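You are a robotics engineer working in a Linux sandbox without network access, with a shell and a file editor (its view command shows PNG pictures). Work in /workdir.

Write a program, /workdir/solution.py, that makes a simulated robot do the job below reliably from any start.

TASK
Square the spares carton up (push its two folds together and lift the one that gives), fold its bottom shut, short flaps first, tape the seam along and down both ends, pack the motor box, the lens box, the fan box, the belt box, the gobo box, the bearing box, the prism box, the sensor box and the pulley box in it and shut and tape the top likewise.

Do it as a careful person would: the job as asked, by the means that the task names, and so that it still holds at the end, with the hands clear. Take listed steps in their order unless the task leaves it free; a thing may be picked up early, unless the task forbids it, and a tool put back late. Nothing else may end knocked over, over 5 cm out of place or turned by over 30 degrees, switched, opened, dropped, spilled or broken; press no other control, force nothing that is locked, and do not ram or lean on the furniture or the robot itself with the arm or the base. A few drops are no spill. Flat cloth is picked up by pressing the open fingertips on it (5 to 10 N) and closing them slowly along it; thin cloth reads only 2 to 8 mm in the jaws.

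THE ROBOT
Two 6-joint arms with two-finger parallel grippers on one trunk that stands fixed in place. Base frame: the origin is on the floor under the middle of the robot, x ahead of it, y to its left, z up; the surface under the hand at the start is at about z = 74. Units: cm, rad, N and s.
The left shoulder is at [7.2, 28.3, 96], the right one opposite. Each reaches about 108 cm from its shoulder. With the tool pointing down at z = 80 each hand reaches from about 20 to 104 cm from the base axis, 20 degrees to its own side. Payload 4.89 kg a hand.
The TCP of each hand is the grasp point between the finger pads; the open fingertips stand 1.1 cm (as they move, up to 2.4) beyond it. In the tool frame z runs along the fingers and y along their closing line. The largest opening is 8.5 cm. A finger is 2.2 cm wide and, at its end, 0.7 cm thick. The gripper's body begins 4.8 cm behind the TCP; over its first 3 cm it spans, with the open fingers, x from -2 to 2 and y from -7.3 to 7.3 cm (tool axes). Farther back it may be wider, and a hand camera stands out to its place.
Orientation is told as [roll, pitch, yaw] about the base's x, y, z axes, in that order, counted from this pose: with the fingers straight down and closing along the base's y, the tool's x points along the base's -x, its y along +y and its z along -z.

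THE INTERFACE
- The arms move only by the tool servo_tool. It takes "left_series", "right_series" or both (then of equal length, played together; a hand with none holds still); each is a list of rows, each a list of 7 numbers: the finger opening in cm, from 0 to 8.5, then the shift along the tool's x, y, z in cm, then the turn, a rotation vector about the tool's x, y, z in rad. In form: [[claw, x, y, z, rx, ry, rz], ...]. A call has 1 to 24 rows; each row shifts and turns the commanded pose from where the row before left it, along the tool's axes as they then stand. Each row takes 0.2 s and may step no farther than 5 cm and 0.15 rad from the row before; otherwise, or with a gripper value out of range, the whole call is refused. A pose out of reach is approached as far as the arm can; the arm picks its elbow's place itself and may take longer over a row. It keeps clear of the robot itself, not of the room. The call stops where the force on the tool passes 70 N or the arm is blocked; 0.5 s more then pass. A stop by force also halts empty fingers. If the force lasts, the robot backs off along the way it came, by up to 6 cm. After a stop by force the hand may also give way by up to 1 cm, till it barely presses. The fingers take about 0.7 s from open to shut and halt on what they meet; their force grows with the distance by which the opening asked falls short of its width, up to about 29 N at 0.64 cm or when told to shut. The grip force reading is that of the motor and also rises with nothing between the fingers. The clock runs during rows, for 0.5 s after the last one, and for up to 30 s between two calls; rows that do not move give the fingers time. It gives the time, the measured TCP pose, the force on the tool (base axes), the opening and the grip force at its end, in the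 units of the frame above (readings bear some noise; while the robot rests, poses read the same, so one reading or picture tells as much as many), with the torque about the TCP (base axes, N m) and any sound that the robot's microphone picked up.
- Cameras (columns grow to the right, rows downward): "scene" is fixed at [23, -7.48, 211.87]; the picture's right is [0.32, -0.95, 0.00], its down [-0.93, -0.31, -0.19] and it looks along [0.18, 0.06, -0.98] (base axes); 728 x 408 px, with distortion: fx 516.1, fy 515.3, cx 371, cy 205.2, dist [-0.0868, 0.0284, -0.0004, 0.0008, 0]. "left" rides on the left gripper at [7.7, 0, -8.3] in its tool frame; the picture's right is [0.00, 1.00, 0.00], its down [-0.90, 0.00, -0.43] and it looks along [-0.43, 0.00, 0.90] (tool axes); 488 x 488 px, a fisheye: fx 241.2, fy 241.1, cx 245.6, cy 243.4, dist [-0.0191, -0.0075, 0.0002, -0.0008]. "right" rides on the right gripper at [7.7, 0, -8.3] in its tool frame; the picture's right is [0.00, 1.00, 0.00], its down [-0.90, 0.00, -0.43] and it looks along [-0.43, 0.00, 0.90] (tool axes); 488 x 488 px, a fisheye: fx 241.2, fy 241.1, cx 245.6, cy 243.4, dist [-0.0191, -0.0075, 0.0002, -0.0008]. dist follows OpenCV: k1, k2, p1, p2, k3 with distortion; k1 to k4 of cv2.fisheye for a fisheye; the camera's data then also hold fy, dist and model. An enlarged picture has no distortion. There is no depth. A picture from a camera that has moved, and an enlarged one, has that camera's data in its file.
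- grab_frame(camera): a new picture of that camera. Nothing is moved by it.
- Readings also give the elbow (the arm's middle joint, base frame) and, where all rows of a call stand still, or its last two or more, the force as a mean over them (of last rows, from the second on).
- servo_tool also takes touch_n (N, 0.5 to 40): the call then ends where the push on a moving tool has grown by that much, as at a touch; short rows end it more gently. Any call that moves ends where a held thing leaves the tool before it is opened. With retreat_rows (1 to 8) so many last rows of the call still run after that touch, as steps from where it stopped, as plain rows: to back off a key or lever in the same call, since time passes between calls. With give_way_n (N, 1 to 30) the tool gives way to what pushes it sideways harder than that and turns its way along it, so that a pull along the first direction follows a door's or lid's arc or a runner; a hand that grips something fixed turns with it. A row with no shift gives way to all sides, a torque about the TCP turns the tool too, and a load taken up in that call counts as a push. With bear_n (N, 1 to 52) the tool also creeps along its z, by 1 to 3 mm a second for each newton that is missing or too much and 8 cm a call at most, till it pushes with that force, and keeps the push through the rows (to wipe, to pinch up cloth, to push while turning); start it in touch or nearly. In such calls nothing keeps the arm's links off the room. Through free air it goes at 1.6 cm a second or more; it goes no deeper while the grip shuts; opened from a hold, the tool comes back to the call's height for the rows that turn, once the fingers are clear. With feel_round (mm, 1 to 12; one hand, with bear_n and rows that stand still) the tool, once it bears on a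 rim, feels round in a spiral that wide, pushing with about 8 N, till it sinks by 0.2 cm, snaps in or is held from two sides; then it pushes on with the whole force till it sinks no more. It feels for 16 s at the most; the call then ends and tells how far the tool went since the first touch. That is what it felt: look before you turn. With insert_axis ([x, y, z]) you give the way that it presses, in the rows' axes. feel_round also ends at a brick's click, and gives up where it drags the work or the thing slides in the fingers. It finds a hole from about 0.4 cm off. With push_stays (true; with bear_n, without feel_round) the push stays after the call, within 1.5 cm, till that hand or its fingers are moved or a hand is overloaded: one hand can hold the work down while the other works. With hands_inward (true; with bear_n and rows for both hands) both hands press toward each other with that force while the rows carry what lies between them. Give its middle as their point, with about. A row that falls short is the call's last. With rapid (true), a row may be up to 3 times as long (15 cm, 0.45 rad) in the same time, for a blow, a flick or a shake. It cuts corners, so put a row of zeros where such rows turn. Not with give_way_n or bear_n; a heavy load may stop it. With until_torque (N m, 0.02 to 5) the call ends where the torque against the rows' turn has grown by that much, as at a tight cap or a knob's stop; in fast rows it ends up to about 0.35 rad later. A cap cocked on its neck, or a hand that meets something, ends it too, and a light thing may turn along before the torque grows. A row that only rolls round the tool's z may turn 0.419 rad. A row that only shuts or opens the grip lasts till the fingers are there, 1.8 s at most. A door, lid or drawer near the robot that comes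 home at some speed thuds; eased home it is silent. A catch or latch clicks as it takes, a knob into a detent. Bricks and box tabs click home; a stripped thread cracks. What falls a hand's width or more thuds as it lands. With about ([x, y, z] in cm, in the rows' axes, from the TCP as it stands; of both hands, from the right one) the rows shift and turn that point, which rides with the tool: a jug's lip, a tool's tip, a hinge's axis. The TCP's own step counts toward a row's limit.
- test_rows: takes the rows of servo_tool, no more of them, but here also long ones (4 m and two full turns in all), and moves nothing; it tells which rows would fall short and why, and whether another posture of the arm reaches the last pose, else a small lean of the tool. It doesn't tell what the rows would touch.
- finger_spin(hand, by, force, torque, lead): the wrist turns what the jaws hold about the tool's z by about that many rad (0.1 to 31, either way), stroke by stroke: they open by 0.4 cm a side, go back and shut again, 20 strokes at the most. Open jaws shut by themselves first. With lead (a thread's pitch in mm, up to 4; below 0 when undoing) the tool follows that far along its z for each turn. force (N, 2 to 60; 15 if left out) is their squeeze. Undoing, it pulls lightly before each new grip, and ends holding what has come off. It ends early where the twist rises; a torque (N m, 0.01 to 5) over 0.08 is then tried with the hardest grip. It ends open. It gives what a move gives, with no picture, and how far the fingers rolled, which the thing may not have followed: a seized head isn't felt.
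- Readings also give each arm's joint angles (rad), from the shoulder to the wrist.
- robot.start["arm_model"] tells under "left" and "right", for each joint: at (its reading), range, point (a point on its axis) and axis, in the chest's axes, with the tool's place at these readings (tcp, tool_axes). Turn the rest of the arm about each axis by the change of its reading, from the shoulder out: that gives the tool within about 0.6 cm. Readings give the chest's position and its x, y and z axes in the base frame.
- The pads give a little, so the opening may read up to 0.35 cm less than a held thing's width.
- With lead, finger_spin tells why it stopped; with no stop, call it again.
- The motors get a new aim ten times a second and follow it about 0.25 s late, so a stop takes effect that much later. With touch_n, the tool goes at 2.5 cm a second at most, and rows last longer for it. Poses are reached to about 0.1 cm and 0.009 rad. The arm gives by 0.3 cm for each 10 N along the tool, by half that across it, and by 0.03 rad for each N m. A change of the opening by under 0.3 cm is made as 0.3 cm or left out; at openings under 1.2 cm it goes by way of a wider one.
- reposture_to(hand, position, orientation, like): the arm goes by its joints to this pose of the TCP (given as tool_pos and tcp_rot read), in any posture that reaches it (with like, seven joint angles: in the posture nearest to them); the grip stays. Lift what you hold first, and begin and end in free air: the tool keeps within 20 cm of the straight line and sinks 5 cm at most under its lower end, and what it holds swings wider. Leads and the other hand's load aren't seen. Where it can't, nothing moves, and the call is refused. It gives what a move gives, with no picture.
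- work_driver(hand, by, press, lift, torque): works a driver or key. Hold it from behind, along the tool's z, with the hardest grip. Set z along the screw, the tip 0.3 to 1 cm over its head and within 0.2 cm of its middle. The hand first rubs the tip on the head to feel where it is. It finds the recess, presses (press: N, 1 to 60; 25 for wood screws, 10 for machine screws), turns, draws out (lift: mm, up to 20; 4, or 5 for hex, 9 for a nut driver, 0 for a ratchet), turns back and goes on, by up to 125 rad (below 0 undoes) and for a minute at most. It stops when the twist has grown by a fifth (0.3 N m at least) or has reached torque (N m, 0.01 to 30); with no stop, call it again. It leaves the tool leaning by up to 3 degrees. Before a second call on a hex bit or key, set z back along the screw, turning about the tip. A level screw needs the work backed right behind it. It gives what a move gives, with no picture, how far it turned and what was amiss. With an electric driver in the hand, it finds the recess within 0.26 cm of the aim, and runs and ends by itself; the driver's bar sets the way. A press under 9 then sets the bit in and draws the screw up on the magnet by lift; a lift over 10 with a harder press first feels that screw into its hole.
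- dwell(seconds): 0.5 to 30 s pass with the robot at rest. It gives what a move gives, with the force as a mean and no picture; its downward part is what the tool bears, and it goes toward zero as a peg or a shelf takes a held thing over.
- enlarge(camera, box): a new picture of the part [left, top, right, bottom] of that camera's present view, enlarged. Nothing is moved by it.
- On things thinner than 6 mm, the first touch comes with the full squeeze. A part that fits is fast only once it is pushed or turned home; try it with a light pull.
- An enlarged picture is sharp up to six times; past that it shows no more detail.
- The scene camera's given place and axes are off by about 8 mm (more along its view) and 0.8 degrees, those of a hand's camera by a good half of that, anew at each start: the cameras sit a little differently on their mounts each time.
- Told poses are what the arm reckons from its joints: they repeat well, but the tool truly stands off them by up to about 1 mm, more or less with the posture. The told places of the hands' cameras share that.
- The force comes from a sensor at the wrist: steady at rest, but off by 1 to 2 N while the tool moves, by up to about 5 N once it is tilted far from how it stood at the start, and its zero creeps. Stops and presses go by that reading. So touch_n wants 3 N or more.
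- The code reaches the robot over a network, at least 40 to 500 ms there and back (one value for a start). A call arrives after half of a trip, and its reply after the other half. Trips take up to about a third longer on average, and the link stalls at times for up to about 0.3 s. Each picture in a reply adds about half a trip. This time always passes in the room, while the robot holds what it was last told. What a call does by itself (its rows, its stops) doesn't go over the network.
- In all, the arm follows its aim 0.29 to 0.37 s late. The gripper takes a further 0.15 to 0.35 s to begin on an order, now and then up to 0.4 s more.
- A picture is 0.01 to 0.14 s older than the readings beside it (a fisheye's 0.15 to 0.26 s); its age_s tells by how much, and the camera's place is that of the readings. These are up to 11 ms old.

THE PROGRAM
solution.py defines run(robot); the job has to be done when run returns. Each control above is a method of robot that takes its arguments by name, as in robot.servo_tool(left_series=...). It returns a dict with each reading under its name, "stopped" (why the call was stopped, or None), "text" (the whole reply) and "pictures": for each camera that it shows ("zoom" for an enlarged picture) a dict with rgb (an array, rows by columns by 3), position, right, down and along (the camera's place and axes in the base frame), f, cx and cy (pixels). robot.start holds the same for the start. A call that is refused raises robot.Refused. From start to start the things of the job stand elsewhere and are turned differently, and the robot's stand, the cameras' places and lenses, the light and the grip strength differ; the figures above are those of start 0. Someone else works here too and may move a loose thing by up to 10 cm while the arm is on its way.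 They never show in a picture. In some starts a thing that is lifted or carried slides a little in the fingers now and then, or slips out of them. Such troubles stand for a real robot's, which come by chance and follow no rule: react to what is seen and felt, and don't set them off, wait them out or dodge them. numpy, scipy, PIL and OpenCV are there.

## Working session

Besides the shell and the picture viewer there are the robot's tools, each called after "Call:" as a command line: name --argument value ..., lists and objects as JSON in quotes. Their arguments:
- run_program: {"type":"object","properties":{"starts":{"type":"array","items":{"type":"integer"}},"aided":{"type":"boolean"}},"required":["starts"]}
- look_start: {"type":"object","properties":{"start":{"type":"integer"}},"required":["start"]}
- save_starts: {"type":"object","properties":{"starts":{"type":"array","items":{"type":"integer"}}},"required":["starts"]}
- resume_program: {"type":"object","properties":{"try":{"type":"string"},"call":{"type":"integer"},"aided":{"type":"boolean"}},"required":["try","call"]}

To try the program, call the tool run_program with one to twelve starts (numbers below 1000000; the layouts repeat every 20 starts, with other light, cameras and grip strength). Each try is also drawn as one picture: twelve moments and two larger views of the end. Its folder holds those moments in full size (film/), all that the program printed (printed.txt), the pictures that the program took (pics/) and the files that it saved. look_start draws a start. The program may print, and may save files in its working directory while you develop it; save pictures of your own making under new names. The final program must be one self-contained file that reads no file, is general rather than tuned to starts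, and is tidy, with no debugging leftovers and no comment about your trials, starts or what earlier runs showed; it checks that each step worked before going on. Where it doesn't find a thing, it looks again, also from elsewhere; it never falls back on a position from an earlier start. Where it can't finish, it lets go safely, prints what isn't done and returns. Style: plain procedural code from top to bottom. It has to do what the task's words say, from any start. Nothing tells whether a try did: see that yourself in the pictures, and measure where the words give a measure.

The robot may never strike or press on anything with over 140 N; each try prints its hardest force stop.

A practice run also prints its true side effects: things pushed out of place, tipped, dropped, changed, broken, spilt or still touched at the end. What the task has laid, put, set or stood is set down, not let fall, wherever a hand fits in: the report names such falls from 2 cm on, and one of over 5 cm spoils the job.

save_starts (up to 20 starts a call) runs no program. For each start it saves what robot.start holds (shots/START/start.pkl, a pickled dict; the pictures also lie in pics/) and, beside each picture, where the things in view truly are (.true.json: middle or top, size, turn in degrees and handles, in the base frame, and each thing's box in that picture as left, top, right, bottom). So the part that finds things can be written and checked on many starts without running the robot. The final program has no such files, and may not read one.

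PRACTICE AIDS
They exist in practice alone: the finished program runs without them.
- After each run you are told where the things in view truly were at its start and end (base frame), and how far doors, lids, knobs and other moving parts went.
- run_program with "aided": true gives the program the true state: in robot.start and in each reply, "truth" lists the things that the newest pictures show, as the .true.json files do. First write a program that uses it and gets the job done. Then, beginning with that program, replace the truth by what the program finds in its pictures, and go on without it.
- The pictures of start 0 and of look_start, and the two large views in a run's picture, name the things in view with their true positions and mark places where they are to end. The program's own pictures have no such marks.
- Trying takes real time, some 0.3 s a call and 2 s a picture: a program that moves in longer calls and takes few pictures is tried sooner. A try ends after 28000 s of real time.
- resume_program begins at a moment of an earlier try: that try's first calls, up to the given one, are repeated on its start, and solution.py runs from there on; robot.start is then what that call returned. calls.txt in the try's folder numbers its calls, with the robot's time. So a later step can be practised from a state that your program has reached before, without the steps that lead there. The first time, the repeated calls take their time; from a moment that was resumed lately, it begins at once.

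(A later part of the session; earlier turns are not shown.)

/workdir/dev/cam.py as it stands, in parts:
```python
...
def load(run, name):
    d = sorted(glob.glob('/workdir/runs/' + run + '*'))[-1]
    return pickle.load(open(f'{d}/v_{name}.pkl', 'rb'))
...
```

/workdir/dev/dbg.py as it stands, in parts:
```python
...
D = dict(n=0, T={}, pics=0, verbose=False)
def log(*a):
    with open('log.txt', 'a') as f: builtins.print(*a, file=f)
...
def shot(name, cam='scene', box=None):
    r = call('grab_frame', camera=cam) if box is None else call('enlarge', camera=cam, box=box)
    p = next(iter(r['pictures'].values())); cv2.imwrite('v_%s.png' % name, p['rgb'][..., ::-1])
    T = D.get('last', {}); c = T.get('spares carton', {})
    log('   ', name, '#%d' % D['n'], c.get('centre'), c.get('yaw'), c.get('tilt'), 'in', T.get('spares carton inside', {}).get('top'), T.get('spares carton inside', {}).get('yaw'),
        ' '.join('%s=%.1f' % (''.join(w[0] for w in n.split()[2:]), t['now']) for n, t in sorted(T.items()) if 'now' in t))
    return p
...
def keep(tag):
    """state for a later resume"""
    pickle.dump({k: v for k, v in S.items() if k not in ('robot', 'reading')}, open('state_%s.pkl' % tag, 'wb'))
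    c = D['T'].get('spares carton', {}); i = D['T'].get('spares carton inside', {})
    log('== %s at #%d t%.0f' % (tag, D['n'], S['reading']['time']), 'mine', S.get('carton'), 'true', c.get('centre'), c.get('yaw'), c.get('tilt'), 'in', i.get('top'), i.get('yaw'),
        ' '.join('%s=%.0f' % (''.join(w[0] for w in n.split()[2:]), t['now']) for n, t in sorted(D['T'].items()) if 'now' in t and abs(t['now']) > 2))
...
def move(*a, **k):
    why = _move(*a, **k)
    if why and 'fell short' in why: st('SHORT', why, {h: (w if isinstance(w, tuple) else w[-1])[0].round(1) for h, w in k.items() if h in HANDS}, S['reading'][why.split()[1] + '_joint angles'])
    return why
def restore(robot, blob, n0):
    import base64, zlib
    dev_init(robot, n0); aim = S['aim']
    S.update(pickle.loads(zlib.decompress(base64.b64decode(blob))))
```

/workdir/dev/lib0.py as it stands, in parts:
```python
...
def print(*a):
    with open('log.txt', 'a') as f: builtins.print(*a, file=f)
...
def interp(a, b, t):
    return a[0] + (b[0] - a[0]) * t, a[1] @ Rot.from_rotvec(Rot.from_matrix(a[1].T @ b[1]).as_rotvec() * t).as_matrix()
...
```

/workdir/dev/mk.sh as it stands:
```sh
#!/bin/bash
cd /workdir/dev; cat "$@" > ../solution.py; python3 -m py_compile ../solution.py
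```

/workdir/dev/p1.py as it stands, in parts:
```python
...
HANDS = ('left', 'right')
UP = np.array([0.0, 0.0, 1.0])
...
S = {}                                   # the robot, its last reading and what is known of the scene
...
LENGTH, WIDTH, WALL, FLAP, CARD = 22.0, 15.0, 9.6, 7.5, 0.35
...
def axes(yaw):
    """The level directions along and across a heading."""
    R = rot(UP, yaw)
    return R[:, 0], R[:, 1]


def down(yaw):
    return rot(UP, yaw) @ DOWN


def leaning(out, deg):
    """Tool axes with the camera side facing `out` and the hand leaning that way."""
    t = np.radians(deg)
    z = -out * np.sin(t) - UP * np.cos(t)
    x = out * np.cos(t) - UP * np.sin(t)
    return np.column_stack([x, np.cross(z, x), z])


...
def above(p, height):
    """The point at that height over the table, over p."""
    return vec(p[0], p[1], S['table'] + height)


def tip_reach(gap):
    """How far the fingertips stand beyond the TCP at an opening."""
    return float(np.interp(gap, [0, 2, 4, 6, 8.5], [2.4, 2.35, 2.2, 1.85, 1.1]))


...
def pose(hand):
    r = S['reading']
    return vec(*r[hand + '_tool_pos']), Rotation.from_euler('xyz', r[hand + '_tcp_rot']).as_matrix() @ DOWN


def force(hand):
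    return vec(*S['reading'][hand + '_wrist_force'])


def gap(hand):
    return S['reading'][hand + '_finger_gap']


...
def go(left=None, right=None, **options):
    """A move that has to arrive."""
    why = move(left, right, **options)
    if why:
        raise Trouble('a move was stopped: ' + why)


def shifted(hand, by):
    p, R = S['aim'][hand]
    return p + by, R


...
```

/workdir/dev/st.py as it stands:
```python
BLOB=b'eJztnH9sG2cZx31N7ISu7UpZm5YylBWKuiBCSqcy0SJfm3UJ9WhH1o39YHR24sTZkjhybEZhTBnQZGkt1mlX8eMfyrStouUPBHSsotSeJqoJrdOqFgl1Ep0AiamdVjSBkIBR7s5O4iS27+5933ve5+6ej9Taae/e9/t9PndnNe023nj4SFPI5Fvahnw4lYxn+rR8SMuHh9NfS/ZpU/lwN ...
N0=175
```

```bash
cd /workdir/dev; for f in dbg.py t1.py t2.py rs.py gun0.py tp0.py fl0.py e7.py e8.py e11.py; do echo "#### $f"; cat $f; done
```

```text
#### dbg.py

# ======== dev only
import pickle, builtins, traceback, warnings, time
warnings.filterwarnings('ignore')
np.set_printoptions(precision=2, suppress=True, linewidth=170)
D = dict(n=0, T={}, pics=0, verbose=False)
def log(*a):
    with open('log.txt', 'a') as f: builtins.print(*a, file=f)
_call = call
def call(name, **args):
    D['n'] += 1
    try: r = _call(name, **args)
    except Exception as e:
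        log('#%d %s REFUSED %s' % (D['n'], name, e)); raise
    if r.get('truth'):
        D['last'] = {t['name']: t for t in r['truth']}; D['T'].update(D['last'])
    for k, p in (r.get('pictures') or {}).items():
        pickle.dump(dict(p, truth=D.get('last'), cam=args.get('camera'), reading={a: b for a, b in S['reading'].items() if a not in ('pictures', 'truth', 'text', 'arm_model')}), open('q%03d.pkl' % D['n'], 'wb'))
    extra = [l[:200] for l in r['text'].split('\n') if l and l.split(':')[0] not in r and name in ('servo_tool', 'reposture_to')]
    if r.get('stops so far') != D.get('stops'): D['stops'] = r.get('stops so far'); extra.append(D['stops'])
    if D['verbose'] and name not in ('grab_frame', 'enlarge') or extra or (r.get('stopped') and ('touch_n' not in args or 'passed' in r['stopped'] or 'blocked' in r['stopped'])) or (r.get('heard') or 'rip') != 'rip':
        st(name[:5], *extra)
    return r
def st(tag='', *more):
    r = S['reading']
    log('#%d %s t%.0f' % (D['n'], tag, r['time']), 'L', pose('left')[0].round(1), force('left').round(1), gap('left'), 'R', pose('right')[0].round(1), force('right').round(1), gap('right'), (r['stopped'] or '')[:90], r.get('heard') or '', *more)
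def shot(name, cam='scene', box=None):
    r = call('grab_frame', camera=cam) if box is None else call('enlarge', camera=cam, box=box)
    p = next(iter(r['pictures'].values())); cv2.imwrite('v_%s.png' % name, p['rgb'][..., ::-1])
    T = D.get('last', {}); c = T.get('spares carton', {})
    log('   ', name, '#%d' % D['n'], c.get('centre'), c.get('yaw'), c.get('tilt'), 'in', T.get('spares carton inside', {}).get('top'), T.get('spares carton inside', {}).get('yaw'),
        ' '.join('%s=%.1f' % (''.join(w[0] for w in n.split()[2:]), t['now']) for n, t in sorted(T.items()) if 'now' in t))
    return p
def dev_init(robot, n0=0):
    S.update(robot=robot, heard='', moved=False, table=74.0, reading=robot.start, mount={}, packed=[]); S['table tone'] = {}
    D['n'] = n0
    if 'left_tool_pos' not in robot.start: rest()
    r = S['reading']
    S['aim'] = {h: pose(h) for h in HANDS}
    S['opening'] = {h: 0 if r[h + '_grasp_force'] > 10 and gap(h) < 3 else min(8.5, gap(h)) for h in HANDS}
    for t in robot.start.get('truth') or []: D['T'][t['name']] = t

def keep(tag):
    """state for a later resume"""
    pickle.dump({k: v for k, v in S.items() if k not in ('robot', 'reading')}, open('state_%s.pkl' % tag, 'wb'))
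    c = D['T'].get('spares carton', {}); i = D['T'].get('spares carton inside', {})
    log('== %s at #%d t%.0f' % (tag, D['n'], S['reading']['time']), 'mine', S.get('carton'), 'true', c.get('centre'), c.get('yaw'), c.get('tilt'), 'in', i.get('top'), i.get('yaw'),
        ' '.join('%s=%.0f' % (''.join(w[0] for w in n.split()[2:]), t['now']) for n, t in sorted(D['T'].items()) if 'now' in t and abs(t['now']) > 2))
def traced(name):
    f = globals()[name]
    def g(*a, **k):
        r = f(*a, **k)
        log('  %s%s #%d ->' % (name, tuple(x for x in a if isinstance(x, (str, int, float))), D['n']), r)
        return r
    globals()[name] = g

_move = move
def move(*a, **k):
    why = _move(*a, **k)
    if why and 'fell short' in why: st('SHORT', why, {h: (w if isinstance(w, tuple) else w[-1])[0].round(1) for h, w in k.items() if h in HANDS}, S['reading'][why.split()[1] + '_joint angles'])
    return why
def restore(robot, blob, n0):
    import base64, zlib
    dev_init(robot, n0); aim = S['aim']
    S.update(pickle.loads(zlib.decompress(base64.b64decode(blob))))
#### t1.py
def run(robot):
    dev_init(robot)
    for n in ('pick','set_down','look_at_flat','look_at_carton','fit_block','search_boxes'): traced(n)
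    try:
        survey(); keep('survey'); log(S['table'],S['gun'],{n:a.round(1).tolist() for n,(a,s) in S['boxes'].items()})
        make_room(); keep('room')
        D['verbose']=True
        square_up(); keep('square')
        turn_carton(7.7,0,12.35); look_at_carton([block(22.7,15.7,0,TUBE)]); keep('stood')
    except Exception: log(traceback.format_exc())
#### t2.py
def run(robot):
    restore(robot,BLOB,N0); D['verbose']=True
    S['aim']={h:pose(h) for h in HANDS}
    for n in ('pick','set_down','look_at_flat','look_at_carton','fit_block','search_boxes','close_in'): traced(n)
    try:
        square_up(); keep('square')
        turn_carton(7.7,0,12.35); look_at_carton([block(22.7,15.7,0,TUBE)]); keep('stood')
    except Exception: log(traceback.format_exc())
#### rs.py
# python3 rs.py RUN TAG -> st.py with BLOB, N0 ; prints the call to resume at
import sys,glob,zlib,base64,re
d=sorted(glob.glob('/workdir/runs/'+sys.argv[1]+'*'))[-1]
n=int(re.findall(r'== %s at #(\d+)'%sys.argv[2],open(d+'/log.txt').read())[-1])
open('/workdir/dev/st.py','w').write('BLOB=%r\nN0=%d\n'%(base64.b64encode(zlib.compress(open(d+'/state_%s.pkl'%sys.argv[2],'rb').read())),n)); print(d,n)
#### gun0.py
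GRIP=A(-4.5,-1.6,-0.3); ROLLER=A(14.15,-5.05,0)
GH={'R':R0.copy(),'p':GRIP.copy()}   # tool pose in the gun's frame
def gunR(ang,yaw=0,roll=90): return Rz(yaw)@Ry(ang)@Rx(roll)
def gunpose(roller,ang,yaw=0,roll=90):
    Rg=gunR(ang,yaw,roll)
    return roller+Rg@(GH['p']-ROLLER),Rg@GH['R']
def gun_low(Rg):
    a=abs(Rg[2,2]); return 2.9*a+1.2*np.sqrt(max(0,1-a*a))
def gun_true():
    from scipy.optimize import least_squares
    G=S['T']['red tape gun']; P,R=pose('right'); c=np.array(G['centre']); hd=np.array(G['handles'][0])
    def res(v):
        Rg=R@R0.T@Rot.from_rotvec(np.radians(v[3:])).as_matrix()
        dy=(np.degrees(np.arctan2(Rg[1,0],Rg[0,0]))-G['yaw']+180)%360-180
        return np.r_[(v[:3]-c)/.04,(v[:3]+Rg@A(-9.4,-1.65,0)-hd)/.05,(np.degrees(np.arccos(Rg[2,2]))-G['tilt'])/.3,dy*np.hypot(Rg[0,0],Rg[1,0])/.3,v[3]/1,v[5]/2]
    v=least_squares(res,np.r_[c,0,0,0]).x
    Rg=R@R0.T@Rot.from_rotvec(np.radians(v[3:])).as_matrix()
    print('   gun slip',v[3:],'grip at',Rg.T@(P-v[:3]),'roller',v[:3]+Rg@ROLLER)
    return v[:3],Rg
def gun_fix():
    c,Rg=gun_true(); P,R=pose('right')
    GH['R']=Rg.T@R; GH['p']=Rg.T@(P-c)
def take_gun():
    G=S['T']['red tape gun']; c=np.array(G['centre']); Rg=Rz(G['yaw'])
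    g=c+Rg@GRIP
    move(right=[(g+A(0,0,8),down(G['yaw']),6),(g,down(G['yaw']))]); st('down','right')
    grip('right',0); st('grip','right')
    ro=c+Rg@ROLLER
    W=[]
    for t in np.linspace(0,1,13)[1:]:
        yaw=G['yaw']*(1-t)
        W.append(gunpose(A(ro[0],ro[1],74+gun_low(gunR(60*t,yaw,90*t))-0.3),60*t,yaw,90*t))
    for i in range(0,12,3):
        move(right=W[i:i+3],turn=0.08); st("raise","right")
    return A(ro[0],ro[1],75.3)
#### tp0.py
def soft(ang):
    a=np.radians(ang); h=A(-np.cos(a),np.sin(a)); p=A(np.sin(a),np.cos(a))
    return 0.025*np.outer(h,h)+0.13*np.outer(p,p)
def gp(T,q,ang): return gunpose(T['c']+T['ex']*q[0]+EZ*q[1],ang,T['Y'])
def felt(T):
    F=force('right')-T['F0']; return A(F@T['ex'],F[2])
def roll_on(T,pts,n,f=5):
    """pts: (s, z, ang) contact points on one face with normal n"""
    for s,z,ang in pts:
        C=soft(ang)
        q=A(s,z)+n*(1.1+T['o'])-f*C@n
        r=move(right=gp(T,q,ang),step=1.0,turn=0.08)
        fn=felt(T)@n
        T['o']+=np.clip((fn-f)*(n@C@n)*0.7,-0.25,0.4)
        print('   roll',s,z,ang,'fn %.1f'%fn,felt(T).round(1),'o %.2f'%T['o'],'gap',S['r']['right_finger_gap'],r.get('heard') or '',r['stopped'] or '')
def land(T,s,z,ang,n,gap=0.6):
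    move(right=gp(T,A(s,z)+n*(1.1+gap),ang),step=1.0,turn=0.08)
    r=move(right=gp(T,A(s,z)+n*(1.1-1.2),ang),step=0.1,touch_n=3)
    p0=gp(T,A(s,z)+n*1.1,ang)[0]; d=pose('right')[0]-p0; d=A(d@T['ex'],d[2])@n
    fn=felt(T)@n; T['o']=d+max(0,fn)*(n@soft(ang)@n)*0.8
    print('   land',s,z,ang,'d %.2f fn %.1f o %.2f'%(d,fn,T['o']),r.get('heard') or '',(r['stopped'] or '')[:40])
#### fl0.py
EZ=A(0,0,1)
def flap_tip(c,out,half,a,r=5.0,lift=0.35):
    """closed finger, vertical, camera outward. c = rim centre"""
    t=np.radians(a); u=-out*np.sin(t)+EZ*np.cos(t); n=out*np.cos(t)+EZ*np.sin(t)
    p=c+out*half+u*r+n*lift
    R=np.column_stack([out,np.cross(-EZ,out),-EZ])
    s=np.interp(a,[80,100],[1.1,-1.1])
    return (p+out*s+EZ*2.4,R,0)
def long_tip(c,out,side,a,r=5.5,tilt=35):
    t=np.radians(a); u=-out*np.sin(t)+EZ*np.cos(t); n=out*np.cos(t)+EZ*np.sin(t)
    p=c+out*7.5+u*r+n*0.35
    k=np.radians(tilt); z=-side*np.sin(k)-EZ*np.cos(k); x=side*np.cos(k)-EZ*np.sin(k)
    R=np.column_stack([x,np.cross(z,x),z])
    s=np.interp(a,[80,100],[0.7,-0.7])
    return (p+out*s-z*2.4-x*1.1+side*1.0,R,0)
#### e7.py
def run(robot):
    init(robot)
    c=A(49.9,-15.8,91.5); Y=-54; ex=Rz(Y)@A(1,0,0); ey=np.cross(EZ,ex)
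    GH['p']=A(-4.65,-1.67,-0.08)
    def G(s,z,ang): return gunpose(c+ex*s+EZ*z,ang,Y)
    RL=down(Y)
    move(right=gunpose(A(62,-44,86),90,-10))
    by_joints('right',*G(15,-6,110),A(-0.54,0.16,2.14,0.73,-0.42,0.44)); note(robot.dwell(seconds=0.5))
    T=dict(c=c,ex=ex,Y=Y,F0=force('right'),o=0)
    land(T,11.35,-6,110,A(1,0))
    roll_on(T,[(11.35,z,110) for z in (-5,-3.5,-2,-0.5,0.6)],A(1,0),4.5)
    move(right=[G(11.7,1.7,105),G(10.8,1.8,75)],step=1,turn=0.08)
    land(T,10.6,0,70,A(0,1))
    roll_on(T,[(s,0,70) for s in (10,9,8)],A(0,1))
    move(left=[(c-ex*7+EZ*8,RL),(c-ex*7+ey*16+EZ*12,RL)])
    roll_on(T,[(6,0,55),(4,0,40),(1,0,30),(-2,0,30),(-5,0,30),(-8,0,30),(-10,0,30)],A(0,1))
    move(left=[(c+ex*5+ey*15+EZ*12,RL),(c+ex*5+EZ*8,RL)])
    move(left=[(c+ex*5+EZ*2,RL),(c+ex*5+EZ*0.8,RL)],step=1.5); st2('hold')
    roll_on(T,[(-11,0,30),(-11.8,0,30)],A(0,1))
    move(right=[G(-13.1,0.5,30)],step=0.6)
    land(T,-11.35,-1.0,30,A(-1,0))
    roll_on(T,[(-11.35,z,30) for z in (-1.5,-2.5,-3.5,-5,-6.5)],A(-1,0),6)
    roll_on(T,[(-11.35,-6.5,a) for a in (38,44,48,52,56,60)],A(-1,0),4)
    move(right=G(-14,-6.5,50),step=0.5); st('off','right'); move(right=[G(-18,-5,50),G(-18,4,60),gunpose(A(30,-34,96),70,-65)]); st('off2','right')
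    move(left=(S['cmd']['left'][0]+EZ*10,S['cmd']['left'][1]))
    move(left=look(c-ex*28+EZ*4+ey*6,c-ex*11+EZ*3,-ex)); st('l','left'); zoom('left','l1',c-ex*11-EZ*3,90)
    see('top','scene',c,80)
#### e8.py
def run(robot):
    init(robot)
    c=A(47.7,-2.9,86.35); ax=lambda y: Rz(y)@A(1,0,0)
    def both(c,Y,half,**kw): return move(left=clamp_pose(c,ax(Y),half,0,-1),right=clamp_pose(c,ax(Y),half,0,1),**kw)
    both(c+EZ*12,-86,16); both(c,-86,14); both(c,-86,10.9,step=0.3); st2('clamp')
    both(c+EZ*1,-86,10.9,step=0.5); st2('up')
    c1=A(50,-16,86.35); Y=-55
    for t in (.25,.5,.75,1): both(c+(c1-c)*t+EZ,-86+31*t,10.9,step=1.5,turn=0.08)
    both(c1,Y,10.9,step=0.3); st2('down'); both(c1,Y,14,step=0.6); both(c1+EZ*12,Y,16); see('moved')
    c=A(c1[0],c1[1],91.5); ex=ax(Y); RL=down(Y)
    move(left=[(c-ex*7+EZ*12,RL,7),(c-ex*7+EZ*5,RL)],right=(A(50,-48,100),down(0)))
    move(left=(c-ex*7+EZ*0.6,RL),step=1); st2('hold'); see('held')
    S['T'].setdefault('red tape gun',dict(centre=[49.9,-46.8,76.9],yaw=5,tilt=0,handles=[[40.6,-49.2,76.9]]))
    ro=take_gun()
    move(right=gunpose(ro+EZ*6,90)); st2('lifted')
    move(right=[gunpose(A(62,-42,86),90,-30),gunpose(c+ex*17-EZ*5,100,Y)],turn=0.1); st2('there'); see('g1'); gun_true()
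#### e11.py
def run(robot):
    init(robot)
    c=A(49.9,-15.8,91.5); Y=-54; ex=Rz(Y)@A(1,0,0); ey=np.cross(EZ,ex)
    GH['p']=A(-4.65,-1.67,-0.08)
    def G(s,z,ang): return gunpose(c+ex*s+EZ*z,ang,Y)
    RL=down(Y)
    move(left=(S['cmd']['left'][0]-EZ*1.2,RL),step=0.5); st2('hold')
    move(right=[G(-13.1,0.8,30),G(-13.3,0.5,5)],step=0.6); st('a','right'); print(G(-13.3,0.5,5)[0],joints('right'))
    note(robot.dwell(seconds=0.5))
    T=dict(c=c,ex=ex,Y=Y,F0=force('right'),o=0); see('a'); 
    land(T,-11.35,-1.0,5,A(-1,0))
    roll_on(T,[(-11.35,z,5) for z in (-1.3,-1.6,-2,-2.5,-3,-3.5,-4,-4.5,-5,-5.5,-6,-6.5)],A(-1,0),5)
    st('a','right'); print(joints('right')); see('b')
    roll_on(T,[(-11.35,-6.5,a) for a in (15,25,35,44,48,52,56,60)],A(-1,0),4)
    move(right=G(-14,-6.5,50),step=0.5); st('off','right'); move(right=[G(-18,-5,50),G(-18,4,60),gunpose(A(30,-34,96),70,-65)]); st('off2','right')
    move(left=(S['cmd']['left'][0]+EZ*10,S['cmd']['left'][1]))
    move(left=look(c-ex*28+EZ*4+ey*6,c-ex*11+EZ*3,-ex)); st('l','left'); zoom('left','l1',c-ex*11-EZ*3,90)
```

```bash
cd /workdir/dev; for f in e3.py e4.py e5.py e6.py kin.py model0.py mont.py; do echo "#### $f"; cat $f; done; tail -5 /workdir/runs/048*/log.txt; python3 rs.py 048 stood
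```

```text
#### e3.py
def run(robot):
    init(robot)
    t=S['T']['spares carton']
    square(np.array(t['centre']),t['yaw'])
    t=S['T']['spares carton']; ex=Rz(t['yaw'])@A(1,0,0); a=np.radians(180-S['T']['spares carton back wall']['now'] if 'spares carton left wall' not in S['T'] else S['T']['spares carton left wall']['now'])
    c=np.array(t['centre'])+A(0,0,0.17+7.5*np.sin(a))+ex*7.5*np.cos(a)
    move(right=(S['cmd']['right'][0]+ex*12,down(45)))
    turn_over(c,ex,74+12.35,-90)
    truth('carton')
#### e4.py
def run(robot):
    init(robot)
    see('a')
    t=S['T']['spares carton']; ex=Rz(t['yaw'])@A(1,0,0); ez=A(0,0,1); ey=np.cross(ez,ex)
    H=np.array(t['centre'])+ex*11+ez*0.17
    pl,RL=S['cmd']['left']; pr,RR=S['cmd']['right']
    R90=down(t['yaw']+180)
    def at(a):
        r=np.radians(a); TR=Rax(ey,-np.interp(a,[20,60,90,110],[0,15,20,20]))
        d=ex*np.cos(r)+ez*np.sin(r); n=ex*np.sin(r)-ez*np.cos(r)
        # tip's inner edge on the wall's outer face
        TR=Rax(ey,np.interp(a,[70,105,160],[25,0,0]))
        return (H+d*13.8+n*0.35+TR@(ex*1.1+ez*2.4),TR@R90)
    move(right=[at(105),at(110)],step=0.5,turn=0.06); st2('110'); see('c110')
    move(left=[(pl+A(0,5,3),RL),(pl+A(0,15,12),RL)])
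    cur=110
    for top in (135,145,150,160):
        move(right=[at(a) for a in range(cur+5,top+1,5)],step=0.8); st2('top'); see('t%d'%top)
        move(right=[at(a) for a in range(top-5,top-66,-5)],step=0.8); st2('rel'); see('r%d'%top)
        cur=top-65
        t=S['T']['spares carton']; H=np.array(t['centre'])+ex*11+ez*0.17
#### e5.py
def run(robot):
    init(robot)
    c=A(47.6,-3.3,91.15); ex=Rz(-89)@A(1,0,0)
    def both(angles,r=5,**kw): 
        move(left=[flap_tip(c,-ex,11,a,r) for a in angles],right=[flap_tip(c,ex,11,a,r) for a in angles],step=1.5,**kw); st2('a%d'%angles[-1])
    up=[60,75,90,105,120,135,145]
    both(up+[155]); see('s155'); note(robot.dwell(seconds=10)); st2('held'); both(up[::-1]); see('r'); note(robot.dwell(seconds=20)); see('r')
    both(up+[155,160]); see('s160'); both([165]); see('s165'); both([170]); see('s170'); both([175]); see('s175')
    both([165,155]+up[::-1]); see('r175'); note(robot.dwell(seconds=20)); see('r')
#### e6.py
def run(robot):
    init(robot)
    move(left=(S['cmd']['left'][0]-EZ*0.6,S['cmd']['left'][1])); st2('press'); see('h')
    S['T'].setdefault('red tape gun',dict(centre=[49.9,-46.8,76.9],yaw=5,tilt=0,handles=[[40.6,-49.2,76.9]]))
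    ro=take_gun()
    move(right=gunpose(ro+EZ*6,90)); st2('lifted'); see('g0')
    print(S['r']['right_joint angles'])
    move(right=[gunpose(A(55,-45,86),90,-30),gunpose(A(52,-35,86),90,-60),gunpose(A(48,-22,87),90,-86)],turn=0.1); st2('there'); see('g1'); gun_true()
    print(S['r']['right_joint angles'])
    snap('right','r1'); snap('left','l1')
#### kin.py
def arm_setup(model, chest):
    K = {}
    for h in ('left', 'right'):
        m = model[h]; idx = [0, 1, 3, 4, 5, 6]
        K[h] = dict(at=np.array(m['at'])[idx], rng=np.array(m['range'])[idx], pt=np.array(m['point'])[idx] + chest,
                    ax=np.array([unit(m['axis'][i]) for i in idx]), tcp=np.array(m['tcp']) + chest,
                    R=Rot.from_matrix(np.array(m['tool_axes']).T).as_matrix())
    return K
def rodr(a, t):
    k = np.array([[0, -a[2], a[1]], [a[2], 0, -a[0]], [-a[1], a[0], 0]])
    return np.eye(3) + np.sin(t) * k + (1 - np.cos(t)) * k @ k
def fk(k, q):
    R = np.eye(3); t = np.zeros(3); pts = []; axs = []
    for i in range(6):
        pts.append(R @ k['pt'][i] + t); axs.append(R @ k['ax'][i])
        Ri = rodr(k['ax'][i], q[i] - k['at'][i])
        t = t + R @ (k['pt'][i] - Ri @ k['pt'][i]); R = R @ Ri
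    return R @ k['tcp'] + t, R @ k['R'], np.array(pts), np.array(axs)
def ik(k, p, R, q, it=40):
    q = np.array(q, float)
    for _ in range(it):
        pp, RR, pts, axs = fk(k, q)
        e = np.r_[(p - pp) / 30, Rot.from_matrix(R @ RR.T).as_rotvec()]
        if np.abs(e).max() < 3e-4: return q, True
        J = np.vstack([np.cross(axs, pp - pts).T / 30, axs.T])
        dq = np.linalg.solve(J.T @ J + 1e-4 * np.eye(6), J.T @ e)
        q = q + dq * min(1, 0.4 / np.abs(dq).max())
    return q, False
def joints(h): return np.array(S['r'][h + '_joint angles'])[[0, 1, 3, 4, 5, 6]]
def by_joints(h, p, R, seed):
    if 'K' not in S: S['K'] = arm_setup(S['robot'].start.get('arm_model') or S['model'], np.array(S['r']['chest position']))
    q, ok = ik(S['K'][h], p, R, seed)
    r = note(S['robot'].reposture_to(hand=h, position=list(map(float, p)), orientation=list(map(float, Rot.from_matrix(R @ R0).as_euler('xyz'))), like=list(map(float, np.insert(q, 2, 0)))))
    S['cmd'][h] = pose(h); print('   joints', q, ok, joints(h), [l[:200] for l in r['text'].split('\n') if l.split(':')[0] not in r])
#### model0.py
S['model']={'left': {'at': [-0.08919, 0.27629, 0.0, 1.61984, 1.89665, 1.5708, -0.08831], 'range': [[-2.96706, 2.96706], [-1.65806, 1.95477], [0.0, 0.0], [0.03491, 2.86234], [-1.15192, 4.76475], [-2.96706, 2.96706], [-3.05433, 3.05433]], 'point': [[6.0, 42.0, 0.0], [7.23, 28.25, 0.0], [7.23, 28.25, 0.0], [17.61, 42.34, 40.89], [54.61, 45.65, 28.36], [55.74, 33.0, 28.36], [65.7, 33.89, 18.36]], 'axis': [[0.0, 0.0, -1.0], [-0.0891, 0.996, 0.0], [0.0, 0.0, 0.0], [-0.0891, 0.996, 0.0], [0.0891, -0.996, 0.0], [0.996, 0.0891, 0.0005], [-0.0005, -0.0001, 1.0]], 'slides': [False, False, False, False, False, False, False], 'tcp': [65.71, 33.89, 4.16], 'tool_axes': [[-1.0, -0.0009, -0.0005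], [-0.0009, 1.0, 0.0001], [0.0005, 0.0001, -1.0]]}, 'right': {'at': [0.14434, 0.3749, 0.0, 1.48999, 1.86488, 1.57062, 0.14416], 'range': [[-2.96706, 2.96706], [-1.65806, 1.95477], [0.0, 0.0], [0.03491, 2.86234], [-1.15192, 4.76475], [-2.96706, 2.96706], [-3.05433, 3.05433]], 'point': [[6.0, -42.0, 0.0], [4.02, -28.34, 0.0], [4.02, -28.34, 0.0], [21.3, -39.07, 39.55], [58.43, -33.67, 28.18], [56.6, -21.11, 28.18], [66.5, -19.67, 18.18]], 'axis': [[0.0, 0.0, 1.0], [-0.1438, 0.9896, 0.0], [0.0, 0.0, 0.0], [-0.1438, 0.9896, 0.0], [0.1438, -0.9896, 0.0], [-0.9896, -0.1438, 0.0001], [-0.0001, 0.0001, -1.0]], 'slides': [False, False, False, False, False, False, False], 'tcp': [66.5, -19.67, 3.98], 'tool_axes': [[-1.0, -0.0001, 0.0001], [-0.0001, 1.0, 0.0001], [-0.0001, 0.0001, -1.0]]}}
#### mont.py
import sys,glob,os
if os.path.exists("/tmp/m.png"): os.remove("/tmp/m.png")
from PIL import Image, ImageDraw
# usage: mont.py rundir cols scale names...
d=sorted(glob.glob('/workdir/runs/'+sys.argv[1]+'*'))[-1]; cols=int(sys.argv[2]); sc=float(sys.argv[3])
fs=[]
for n in sys.argv[4:]:
    fs+=sorted(glob.glob(f'{d}/v_{n}.png')) or sorted(glob.glob(f'{d}/{n}.png'))
ims=[Image.open(f).convert('RGB') for f in fs]
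ims=[i.resize((int(i.width*sc),int(i.height*sc)),Image.LANCZOS) for i in ims]
w=max(i.width for i in ims); h=max(i.height for i in ims)
W=Image.new('RGB',(w*cols,h*((len(ims)+cols-1)//cols)))
for k,(i,f) in enumerate(zip(ims,fs)):
    W.paste(i,((k%cols)*w,(k//cols)*h)); ImageDraw.Draw(W).text(((k%cols)*w+3,(k//cols)*h+3),f.split('/')[-1][:-4],fill=(255,255,0))
W.save('/tmp/m.png'); print(W.size,len(ims))
#208 servo t376 L [ 48.5  -6.  117.6] [ 0.  -1.6 -0.3] 5.95 R [ 48.4 -24.  117.6] [1.8 0.7 1.1] 5.98  
#209 dwell t377 L [ 48.5  -5.9 117.6] [ 0.1 -1.7  0. ] 5.95 R [ 48.4 -24.  117.6] [1.4 0.8 1.4] 5.98  
  fit_block(12, 30) #211 -> (array([ 49.94, -15.12, -54.74]), 0.871322995140439)
  look_at_carton() #211 -> 0
== stood at #211 t377 mine [ 49.94 -15.12 -54.74] true [43.6, -19.4, 86.4] -55.0 90 in [49.8, -15.0, 90.6] -55.0 bw=111 lw=89 rw=89
/workdir/runs/048_start1 211
```

```bash
cd /workdir/dev; cat off.py; ls /workdir/runs/048_start1 | head -30; ls /workdir/runs/048_start1/film; python3 - <<'E'
import pickle,glob
f=sorted(glob.glob('/workdir/runs/048_start1/q*.pkl'))[-1]
d=pickle.load(open(f,'rb'))
for k,v in d['truth'].items(): print(k,{a:b for a,b in v.items() if a not in('name','box')})
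E
```

```text
exec(open('/workdir/dev/lib0.py').read()); exec(open('/workdir/dev/kin.py').read())
import pickle; del print
st=pickle.load(open('/workdir/shots/19/start.pkl','rb'))
K=arm_setup(st['arm_model'],np.array(st['chest position']))
def track(h,ways,q=None,verbose=True):
    k=K[h]; q=k['at'] if q is None else q
    cur=fk(k,q)[:2]
    for w in ways:
        n=nsteps(cur,w,2,0.07); worst=0; okall=True; low=999
        for i in range(n):
            p,R=interp(cur,w,(i+1)/n); q2,ok=ik(k,p,R,q); worst=max(worst,np.abs(q2-q).max()); q=q2
            okall&=ok and (q>=k['rng'][:,0]).all() and (q<=k['rng'][:,1]).all()
            low=min(low,fk(k,q)[2][3:,2].min())
        cur=w[:2]; pts=fk(k,q)[2]
        if verbose: print(h[0],w[0].round(0),'q',q,'ok' if okall else 'BAD','jump %.2f'%worst,'w1',pts[3].round(0),'w2',pts[4].round(0),'w3',pts[5].round(0),'low %.0f'%low)
    return q
exec(open('/workdir/dev/gun0.py').read())
def caps(h,q,gun=False):
    k=K[h]; p,R,pts,ax=fk(k,q); n=unit(pts[1]-pts[0])
    el_in=pts[2]+n*13.7
    C=[(pts[0]-A(0,0,15),pts[0]+A(0,0,2),6.3,'base'),(pts[0],pts[1]+n*2,6.0,'sh'),(pts[1],el_in,5.5,'up'),(el_in+n*2,pts[2],6,'el'),(pts[2],pts[3],4.4,'fore'),(pts[3]-n*2,pts[4],4.3,'w1'),
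       (pts[4]-ax[4]*np.sign(ax[4]@(p-pts[4]))*2,p-R[:,2]*24.2,4.3,'w2'),(p-R[:,2]*26,p-R[:,2]*8,4.3,'w3'),(p-R[:,2]*7+R[:,1]*4,p-R[:,2]*7-R[:,1]*4,3,'kn'),(p+R[:,2]*1,p-R[:,2]*6,2,'fing'),(p+R@A(7.7,0,-9.5),p+R@A(5,0,-12),2.3,'cam')]
    if gun:
        Rg=R@R0.T; o=p-Rg@GRIP
        C+=[(o+Rg@A(-14.5,-1.6,0),o+Rg@A(-2,-1.6,0),1.8,'handle'),(o+Rg@A(4,.85,0),o+Rg@A(4,.85,0.01),5.9,'roll'),(o+Rg@A(8,-2,0),o+Rg@A(13,-4,0),3,'nose')]
    return C
def segd(a,b,c,d):
    u=b-a;v=d-c;w=a-c;A_=u@u;B=u@v;C_=v@v;D=u@w;E=v@w;den=A_*C_-B*B
    s=np.clip((B*E-C_*D)/den,0,1) if den>1e-9 else 0
    t=np.clip((B*s+E)/max(C_,1e-9),0,1); s=np.clip((B*t-D)/max(A_,1e-9),0,1)
    return np.linalg.norm(a+u*s-c-v*t)
def clear(C1,C2): return min((segd(a,b,c,d)-r-s,n+'-'+m) for a,b,r,n in C1 for c,d,s,m in C2)
def selfclear(C): return min(clear(C[:3],C[5:]),clear(C[4:5],C[8:]))
def margin(h,q):
    m=np.minimum(q-K[h]['rng'][:,0],K[h]['rng'][:,1]-q); return m.min().round(2),int(m.argmin())+1
calls.txt
film
film.png
log.txt
pics
printed.txt
q193.pkl
q194.pkl
q210.pkl
q211.pkl
solution.py
state_square.pkl
state_stood.pkl
00_300s.png
01_300s.png
02_318s.png
03_318s.png
04_336s.png
05_336s.png
06_354s.png
07_354s.png
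08_373s.png
09_373s.png
10_377s.png
11_377s.png
spares carton {'centre': [43.6, -19.4, 86.4], 'size': [22.0, 9.6, 0.4], 'yaw': -55.0, 'tilt': 90, 'foot_top_z': [81.6, 91.2]}
motor box {'centre': [57.2, 22.9, 75.8], 'size': [4.6, 4.6, 3.6], 'yaw': 34.0, 'tilt': 0, 'foot_top_z': [74.0, 77.6]}
spares carton inside {'top': [49.8, -15.0, 90.6], 'size': [20.8, 13.8], 'yaw': -55.0}
lens box {'centre': [47.0, 27.7, 75.6], 'size': [4.2, 4.2, 3.2], 'yaw': -55.0, 'tilt': 0, 'foot_top_z': [74.0, 77.2]}
fan box {'centre': [60.6, 14.7, 75.2], 'size': [4.5, 4.5, 2.4], 'yaw': 125.0, 'tilt': 0, 'foot_top_z': [74.0, 76.4]}
belt box {'centre': [37.0, 14.7, 75.1], 'size': [4.0, 5.2, 2.2], 'yaw': 35.0, 'tilt': 0, 'foot_top_z': [74.0, 76.2]}
gobo box {'centre': [66.0, 25.1, 75.0], 'size': [3.8, 3.8, 2.0], 'yaw': 35.0, 'tilt': 0, 'foot_top_z': [74.0, 76.0]}
bearing box {'centre': [41.4, 22.4, 75.4], 'size': [3.4, 3.4, 2.8], 'yaw': -145.0, 'tilt': 0, 'foot_top_z': [74.0, 76.8]}
prism box {'centre': [49.7, 19.6, 75.5], 'size': [4.0, 4.0, 3.0], 'yaw': 31.0, 'tilt': 0, 'foot_top_z': [74.0, 77.0]}
sensor box {'centre': [34.9, 27.3, 75.0], 'size': [3.2, 5.0, 2.0], 'yaw': -145.0, 'tilt': 0, 'foot_top_z': [74.0, 76.0]}
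pulley box {'centre': [68.7, 17.6, 75.3], 'size': [3.2, 3.2, 2.6], 'yaw': -55.0, 'tilt': 0, 'foot_top_z': [74.0, 76.6]}
spares carton left bottom flap {'centre': [43.5, -5.9, 94.6], 'handles': [[45.4, -4.6, 97.6]], 'moves': 'turns', 'axis': [0.83, 0.56, 0.0], 'pivot': [43.5, -5.9, 90.8], 'now': 0.0, 'shut_open': [90.0, 0.0]}
spares carton front bottom flap {'centre': [43.6, -19.4, 95.0], 'handles': [[41.5, -16.5, 98.0]], 'moves': 'turns', 'axis': [-0.58, 0.82, 0.0], 'pivot': [43.6, -19.4, 91.2], 'now': 0.2, 'shut_open': [90.0, 0.0]}
spares carton back bottom flap {'centre': [56.2, -10.7, 95.0], 'handles': [[58.3, -13.7, 98.0]], 'moves': 'turns', 'axis': [0.58, -0.82, 0.0], 'pivot': [56.2, -10.7, 91.2], 'now': 0.0, 'shut_open': [90.0, 0.0]}
spares carton right bottom flap {'centre': [56.3, -24.2, 94.6], 'handles': [[54.4, -25.6, 97.6]], 'moves': 'turns', 'axis': [-0.83, -0.56, 0.0], 'pivot': [56.3, -24.2, 90.8], 'now': -0.0, 'shut_open': [90.0, 0.0]}
spares carton left wall {'centre': [43.5, -5.9, 86.4], 'moves': 'turns', 'axis': [0.0, 0.0, 1.0], 'pivot': [49.8, -1.9, 86.4], 'now': 89.1, 'shut_open': [90.0, 0.0]}
```

```bash
cd /workdir/dev; cat > p4.py <<'E'


# ---------------------------------------------------------------- folding the flaps

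def on_carton(s, w, z):
    """A point along the seam, across it and over the shut flaps' surface."""
    along, across = axes(S['carton'][2])
    return above(S['carton'], S['top'] + z) + along * s + across * w


def on_flap(out, deg, radius, aside, R, opening):
    """The hand's pose that has a fingertip on the outside of the flap facing `out`, folded by an angle."""
    along, across = axes(S['carton'][2])
    if abs(out @ along) > 0.5:
        hinge = on_carton(0, aside, -0.68) + out * (LENGTH + CARD) / 2
    else:
        hinge = on_carton(aside, 0, -0.25) + out * (WIDTH + CARD) / 2
    c, s = np.cos(np.radians(deg)), np.sin(np.radians(deg))
    normal = out * c + UP * s
    thickness = np.abs(normal @ R[:, :2]) @ (1.1, 0.35 if opening else 0.7)
    tip = hinge + (UP * c - out * s) * radius + normal * (CARD / 2 + thickness)
    return tip - R[:, 2] * tip_reach(opening) - out * (opening / 2 + 0.35) * bool(opening), R, opening


def press(hand, newtons, idle):
    """Lowers a hand till it bears that much more than idle; returns how high its fingertips are on the carton."""
    for _ in range(5):
        missing = newtons - (force(hand) - idle)[2]
        if abs(missing) < 3:
            break
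        move(**{hand: shifted(hand, -UP * np.clip(missing / 30, -0.6, 0.6))}, step=0.4)
    p, R = pose(hand)
    return (p + R[:, 2] * tip_reach(gap(hand)) - on_carton(0, 0, 0))[2] - 1.1 * abs(R[2, 0])


def holding_down(s, w, z):
    """The left hand's pose with a fingertip on each long flap."""
    return on_carton(s, w, z + tip_reach(7)), down(S['carton'][2]), 7.0


def fold_flaps():
    """Folds the short flaps and then the long ones, and leaves the left hand holding them shut."""
    yaw = S['carton'][2]
    along, across = axes(yaw)
    slanted = leaning(along, 45)

    def left_short(deg):
        return on_flap(-along, deg, np.interp(deg, [45, 90], [5.5, 6.57]), 2.3, down(yaw - 90), 8.5)

    def right_short(deg):
        return on_flap(along, deg, np.interp(deg, [45, 80], [5.5, 3.6]), 2.3, slanted, 0)

    def near_long(deg):
        return on_flap(-across, deg, 5.5, 7.5, slanted, 0)

    def far_long(deg):
        return on_flap(across, deg, np.interp(deg, [45, 90], [5.5, 3.82]), -7, down(yaw), 7.0)

    def lifted(way, by):
        return (way[0] + UP * by, *way[1:])

    go(left=lifted(left_short(-20), 8), right=lifted(right_short(-20), 8))
    go(left=left_short(-20), right=right_short(-20), step=2)
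    idle = {h: force(h) for h in HANDS}
    go(left=[left_short(a) for a in (0, 15, 30, 45, 55)], right=[right_short(a) for a in (0, 15, 30, 45, 55)], step=0.8)
    shot('f1')
    go(left=[left_short(a) for a in (60, 66, 78, 94)], right=[right_short(a) for a in (70, 85, 94, 94)], step=0.8)
    shot('f2')
    away = on_carton(15, -9, 9)
    go(right=[shifted('right', along * 4 + UP * 4), (away, slanted), lifted(near_long(-20), 3), near_long(-20)], step=2.5)
    shot('f3')
    go(right=[near_long(a) for a in range(0, 46, 15)], step=0.8)
    shot('f4')
    go(right=[near_long(a) for a in range(60, 91, 15)], step=0.8)
    log(press('right', 14, idle['right']))
    shot('f5')
    go(left=[shifted('left', UP * 10), lifted(far_long(-20), 5), far_long(-20)], step=2.5)
    shot('f6')
    idle['left'] = force('left')
    go(left=[far_long(a) for a in range(0, 46, 15)], step=0.8)
    shot('f7')
    go(left=[far_long(a) for a in range(60, 91, 15)], step=0.8)
    log(press('left', 26, idle['left']))
    shot('f8')
    go(right=shifted('right', along * 5 + UP * 10))
    shot('f9')
E
cat > t2.py <<'E'
def run(robot):
    restore(robot,BLOB,N0); D['verbose']=True
    S['aim']={h:pose(h) for h in HANDS}
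    try:
        S['top']=17.5
        fold_flaps(); keep('shut')
    except Exception: log(traceback.format_exc())
E
./mk.sh p1.py p2.py p3.py p4.py dbg.py st.py t2.py
```

```text
(no output)
```

Call:
resume_program --try "048_start1" --call 211 --aided true

```text
start 1: the program ran to its end; ended at 416 s after 24 calls; force stops 0; side effects: sp carton back bottom is still touched; sp carton front bottom is still touched; picture: runs/049_start1/film.png
truly, at the start (base frame, cm): spares carton middle [33.5, -19.1, 74.2], turned -72.0 degrees; motor box middle [63.7, 5.4, 75.8], turned 55.0 degrees; spares carton inside top [29.5, -20.4, 81.8], turned -72.0 degrees; lens box middle [42.8, 3.0, 75.6], turned -18.0 degrees; fan box middle [60.6, 13.6, 75.2], turned 136.0 degrees; belt box middle [36.9, 10.7, 75.1], turned 36.0 degrees; gobo box middle [57.6, -7.7, 75.0], turned -5.0 degrees; bearing box middle [49.2, 9.8, 75.4], turned -174.0 degrees; prism box middle [49.7, 19.6, 75.5], turned 31.0 degrees; sensor box middle [52.4, -19.4, 75.0], turned 177.0 degrees; pulley box middle [47.1, -4.0, 75.3], turned -54.0 degrees; spares carton back top flap middle [46.4, -30.7, 75.1], turned to 0.0 degrees (shut 90.0, open 0.0); spares carton back wall middle [38.2, -33.4, 75.1], turned to 178.0 degrees (shut 90.0, open 0.0); spares carton back bottom flap middle [30.0, -36.1, 75.1], turned to 0.0 degrees (shut 90.0, open 0.0); red tape gun middle [44.4, -62.5, 76.9], turned -15.0 degrees; spares carton front top flap middle [41.7, -16.4, 74.2], turned to 0.0 degrees (shut 90.0, open 0.0)
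truly, at the end (base frame, cm): spares carton middle [45.2, -21.0, 86.4], turned -41.0 degrees; motor box middle [57.2, 22.9, 75.8], turned 34.0 degrees; spares carton inside top [50.3, -15.3, 90.6], turned -41.0 degrees; lens box middle [47.0, 27.7, 75.6], turned -55.0 degrees; fan box middle [60.6, 14.7, 75.2], turned 125.0 degrees; belt box middle [37.0, 14.7, 75.1], turned 35.0 degrees; gobo box middle [66.0, 25.1, 75.0], turned 35.0 degrees; bearing box middle [41.4, 22.4, 75.4], turned -145.0 degrees; prism box middle [49.7, 19.6, 75.5], turned 31.0 degrees; sensor box middle [34.9, 27.3, 75.0], turned -145.0 degrees; pulley box middle [68.7, 17.6, 75.3], turned -55.0 degrees; spares carton left bottom flap middle [44.9, -10.7, 90.8], turned to 90.0 degrees (shut 90.0, open 0.0); spares carton left wall middle [42.1, -8.0, 86.4], turned to 88.0 degrees (shut 90.0, open 0.0); spares carton back bottom flap middle [53.2, -12.7, 91.5], turned to 86.0 degrees (shut 90.0, open 0.0); spares carton front bottom flap middle [47.7, -18.2, 91.2], turned to 90.3 degrees (shut 90.0, open 0.0); spares carton back wall middle [55.7, -9.9, 86.4], turned to 92.0 degrees (shut 90.0, open 0.0)
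truly, parts that move: spares carton back top flap turns from 90 (shut) to 0 (open) degrees: 0 at the start, 0 to 0 on the way, 0 at the end; spares carton back wall turns from 90 (shut) to 0 (open) degrees: 178 at the start, 71.4 to 178 on the way, 92 at the end; spares carton back bottom flap turns from 90 (shut) to 0 (open) degrees: 0 at the start, 0 to 86 on the way, 86 at the end; spares carton front top flap turns from 90 (shut) to 0 (open) degrees: 0 at the start, 0 to 0 on the way, 0 at the end; spares carton left wall turns from 90 (shut) to 0 (open) degrees: 2 at the start, 2 to 108.6 on the way, 88 at the end; spares carton left bottom flap turns from 90 (shut) to 0 (open) degrees: 0 at the start, 0 to 94.2 on the way, 90 at the end; spares carton left top flap turns from 90 (shut) to 0 (open) degrees: 0 at the start, 0 to 0 on the way, 0 at the end; spares carton front bottom flap turns from 90 (shut) to 0 (open) degrees: 0.2 at the start, 0.2 to 90.3 on the way, 90.3 at the end
```

```bash
cd /workdir/dev; cat ../runs/049*/log.txt; python3 mont.py 049 3 0.8 'f*'
```

```text
#212 servo t381 L [ 46.7  -6.5 104.9] [ 0.  -0.1  0. ] 8.53 R [ 60.9 -26.8 105.4] [ 0.2 -0.4  1. ] 0.0  
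#213 servo t382 L [46.7 -6.6 96.9] [-0.3  0.2  0.4] 8.53 R [ 61.  -26.8  97.4] [-0.7 -0.9  0.7] 0.0  
#214 servo t386 L [ 50.5 -12.   95.6] [-2.6  3.4  2.1] 8.53 R [ 57.1 -21.3  96. ] [ 1.2 -2.3  6.5] 0.0  
    f1 #215 [43.8, -19.6, 86.5] -55.0 90 in [50.1, -15.2, 90.7] -55.0 bbf=0.0 fbf=0.2 lbf=50.8 rbf=53.2 rw=88.5
#216 servo t389 L [ 51.8 -13.8  91.9] [-1.5  1.9  5.3] 8.57 R [ 57.1 -21.4  93.4] [ 0.5 -0.2  2.4] 0.0  
    f2 #217 [43.8, -19.7, 86.4] -55.0 90 in [50.1, -15.3, 90.6] -55.0 bbf=0.0 bw=91.4 lbf=90.9 rbf=90.6 rw=88.6
#218 servo t393 L [ 51.8 -13.9  91.9] [-1.   1.   5.4] 8.57 R [ 46.6 -28.8  97.9] [ 0.6 -0.4  0.9] 0.0  
    f3 #219 [43.8, -19.7, 86.4] -55.0 90 in [50.1, -15.3, 90.6] -55.0 bbf=0.0 bw=91.4 fbf=0.2 lbf=91.2 rbf=90.8
#220 servo t395 L [ 52.  -13.8  92. ] [2.2 1.8 5.7] 8.53 R [ 51.4 -25.6  98.1] [-3.6 -4.2  7.6] 0.0  
    f4 #221 [45.7, -19.4, 86.4] -49.0 90 in [51.6, -14.4, 90.6] -49.0 bbf=0.0 bw=92.6 fbf=17.2 lbf=90.8 rbf=90.8
#222 servo t398 L [ 52.  -13.6  91.6] [ 4.9  3.5 -1.3] 8.47 R [ 53.4 -24.1  94.8] [-6.8 -1.  26.8] 0.0  
#223 servo t399 L [ 52.  -13.7  91.7] [4.3 4.  0.9] 8.53 R [ 53.4 -24.1  94.8] [-6.6 -2.6 16.6] 0.0  
0.8485555606328321
    f5 #224 [45.6, -19.5, 86.4] -49.0 90 in [51.4, -14.5, 90.6] -49.0 bbf=0.0 bw=92.6 fbf=71.7 lbf=93.3 rbf=93.2
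#225 servo t404 L [51.  -5.9 97.8] [ 0.1 -0.3  0.5] 7.04 R [ 53.5 -24.   94.6] [-2.   0.   8.9] 0.0  
    f6 #226 [45.7, -19.5, 86.4] -49.0 90 in [51.5, -14.5, 90.6] -49.0 bbf=0.0 fbf=75.4 lbf=89.3 rbf=88.1 rw=87.4
#227 servo t406 L [46.3 -9.3 97.3] [4.6 2.3 6.9] 7.17 R [ 53.5 -24.2  94.6] [-2.2 -4.5  7.4] 0.0  
    f7 #228 [45.0, -21.2, 86.4] -41.0 90 in [50.1, -15.4, 90.6] -41.0 bbf=27.6 fbf=77.7 lbf=89.4 rbf=88.4 rw=87.4
#229 servo t409 L [46.  -9.6 93.5] [ 2.  -2.  11.3] 7.28 R [ 53.5 -24.   94.4] [ 0.2 -1.   1.3] 0.0  
#230 servo t410 L [46.  -9.6 93.1] [ 2.5 -1.7 11.7] 7.28 R [ 53.5 -24.   94.4] [ 0.4 -0.9  1.3] 0.0  
#231 servo t412 L [46.  -9.6 92.9] [ 2.4 -2.4 19.2] 7.34 R [ 53.5 -24.   94.4] [ 0.2 -1.   1.1] 0.0  
#232 servo t413 L [46.  -9.7 92.9] [-0.4 -1.5 23.6] 7.34 R [ 53.5 -24.   94.4] [ 0.2 -0.9  1.2] 0.0  
-0.0777369722197435
    f8 #233 [45.0, -21.3, 86.4] -41.0 90 in [50.0, -15.5, 90.6] -41.0 bbf=79.2 fbf=90.3 lbf=90.0 lw=88.0 rbf=90.0
#234 servo t415 L [45.9 -9.6 92.8] [-2.4 -0.9 21.8] 7.34 R [ 56.4 -28.1 104.4] [-0.1 -0.5  1.2] 0.0  
    f9 #235 [45.2, -21.1, 86.4] -41.0 90 in [50.2, -15.3, 90.6] -41.0 bbf=85.6 bw=92.0 fbf=90.3 lbf=90.0 lw=88.0
== shut at #235 t415 mine [ 49.94 -15.12 -54.74] true [45.2, -21.1, 86.4] -41.0 90 in [50.2, -15.3, 90.6] -41.0 bbf=86 bw=92 fbf=90 lbf=90 lw=88 rbf=90 rw=87
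(1746, 978) 9
```

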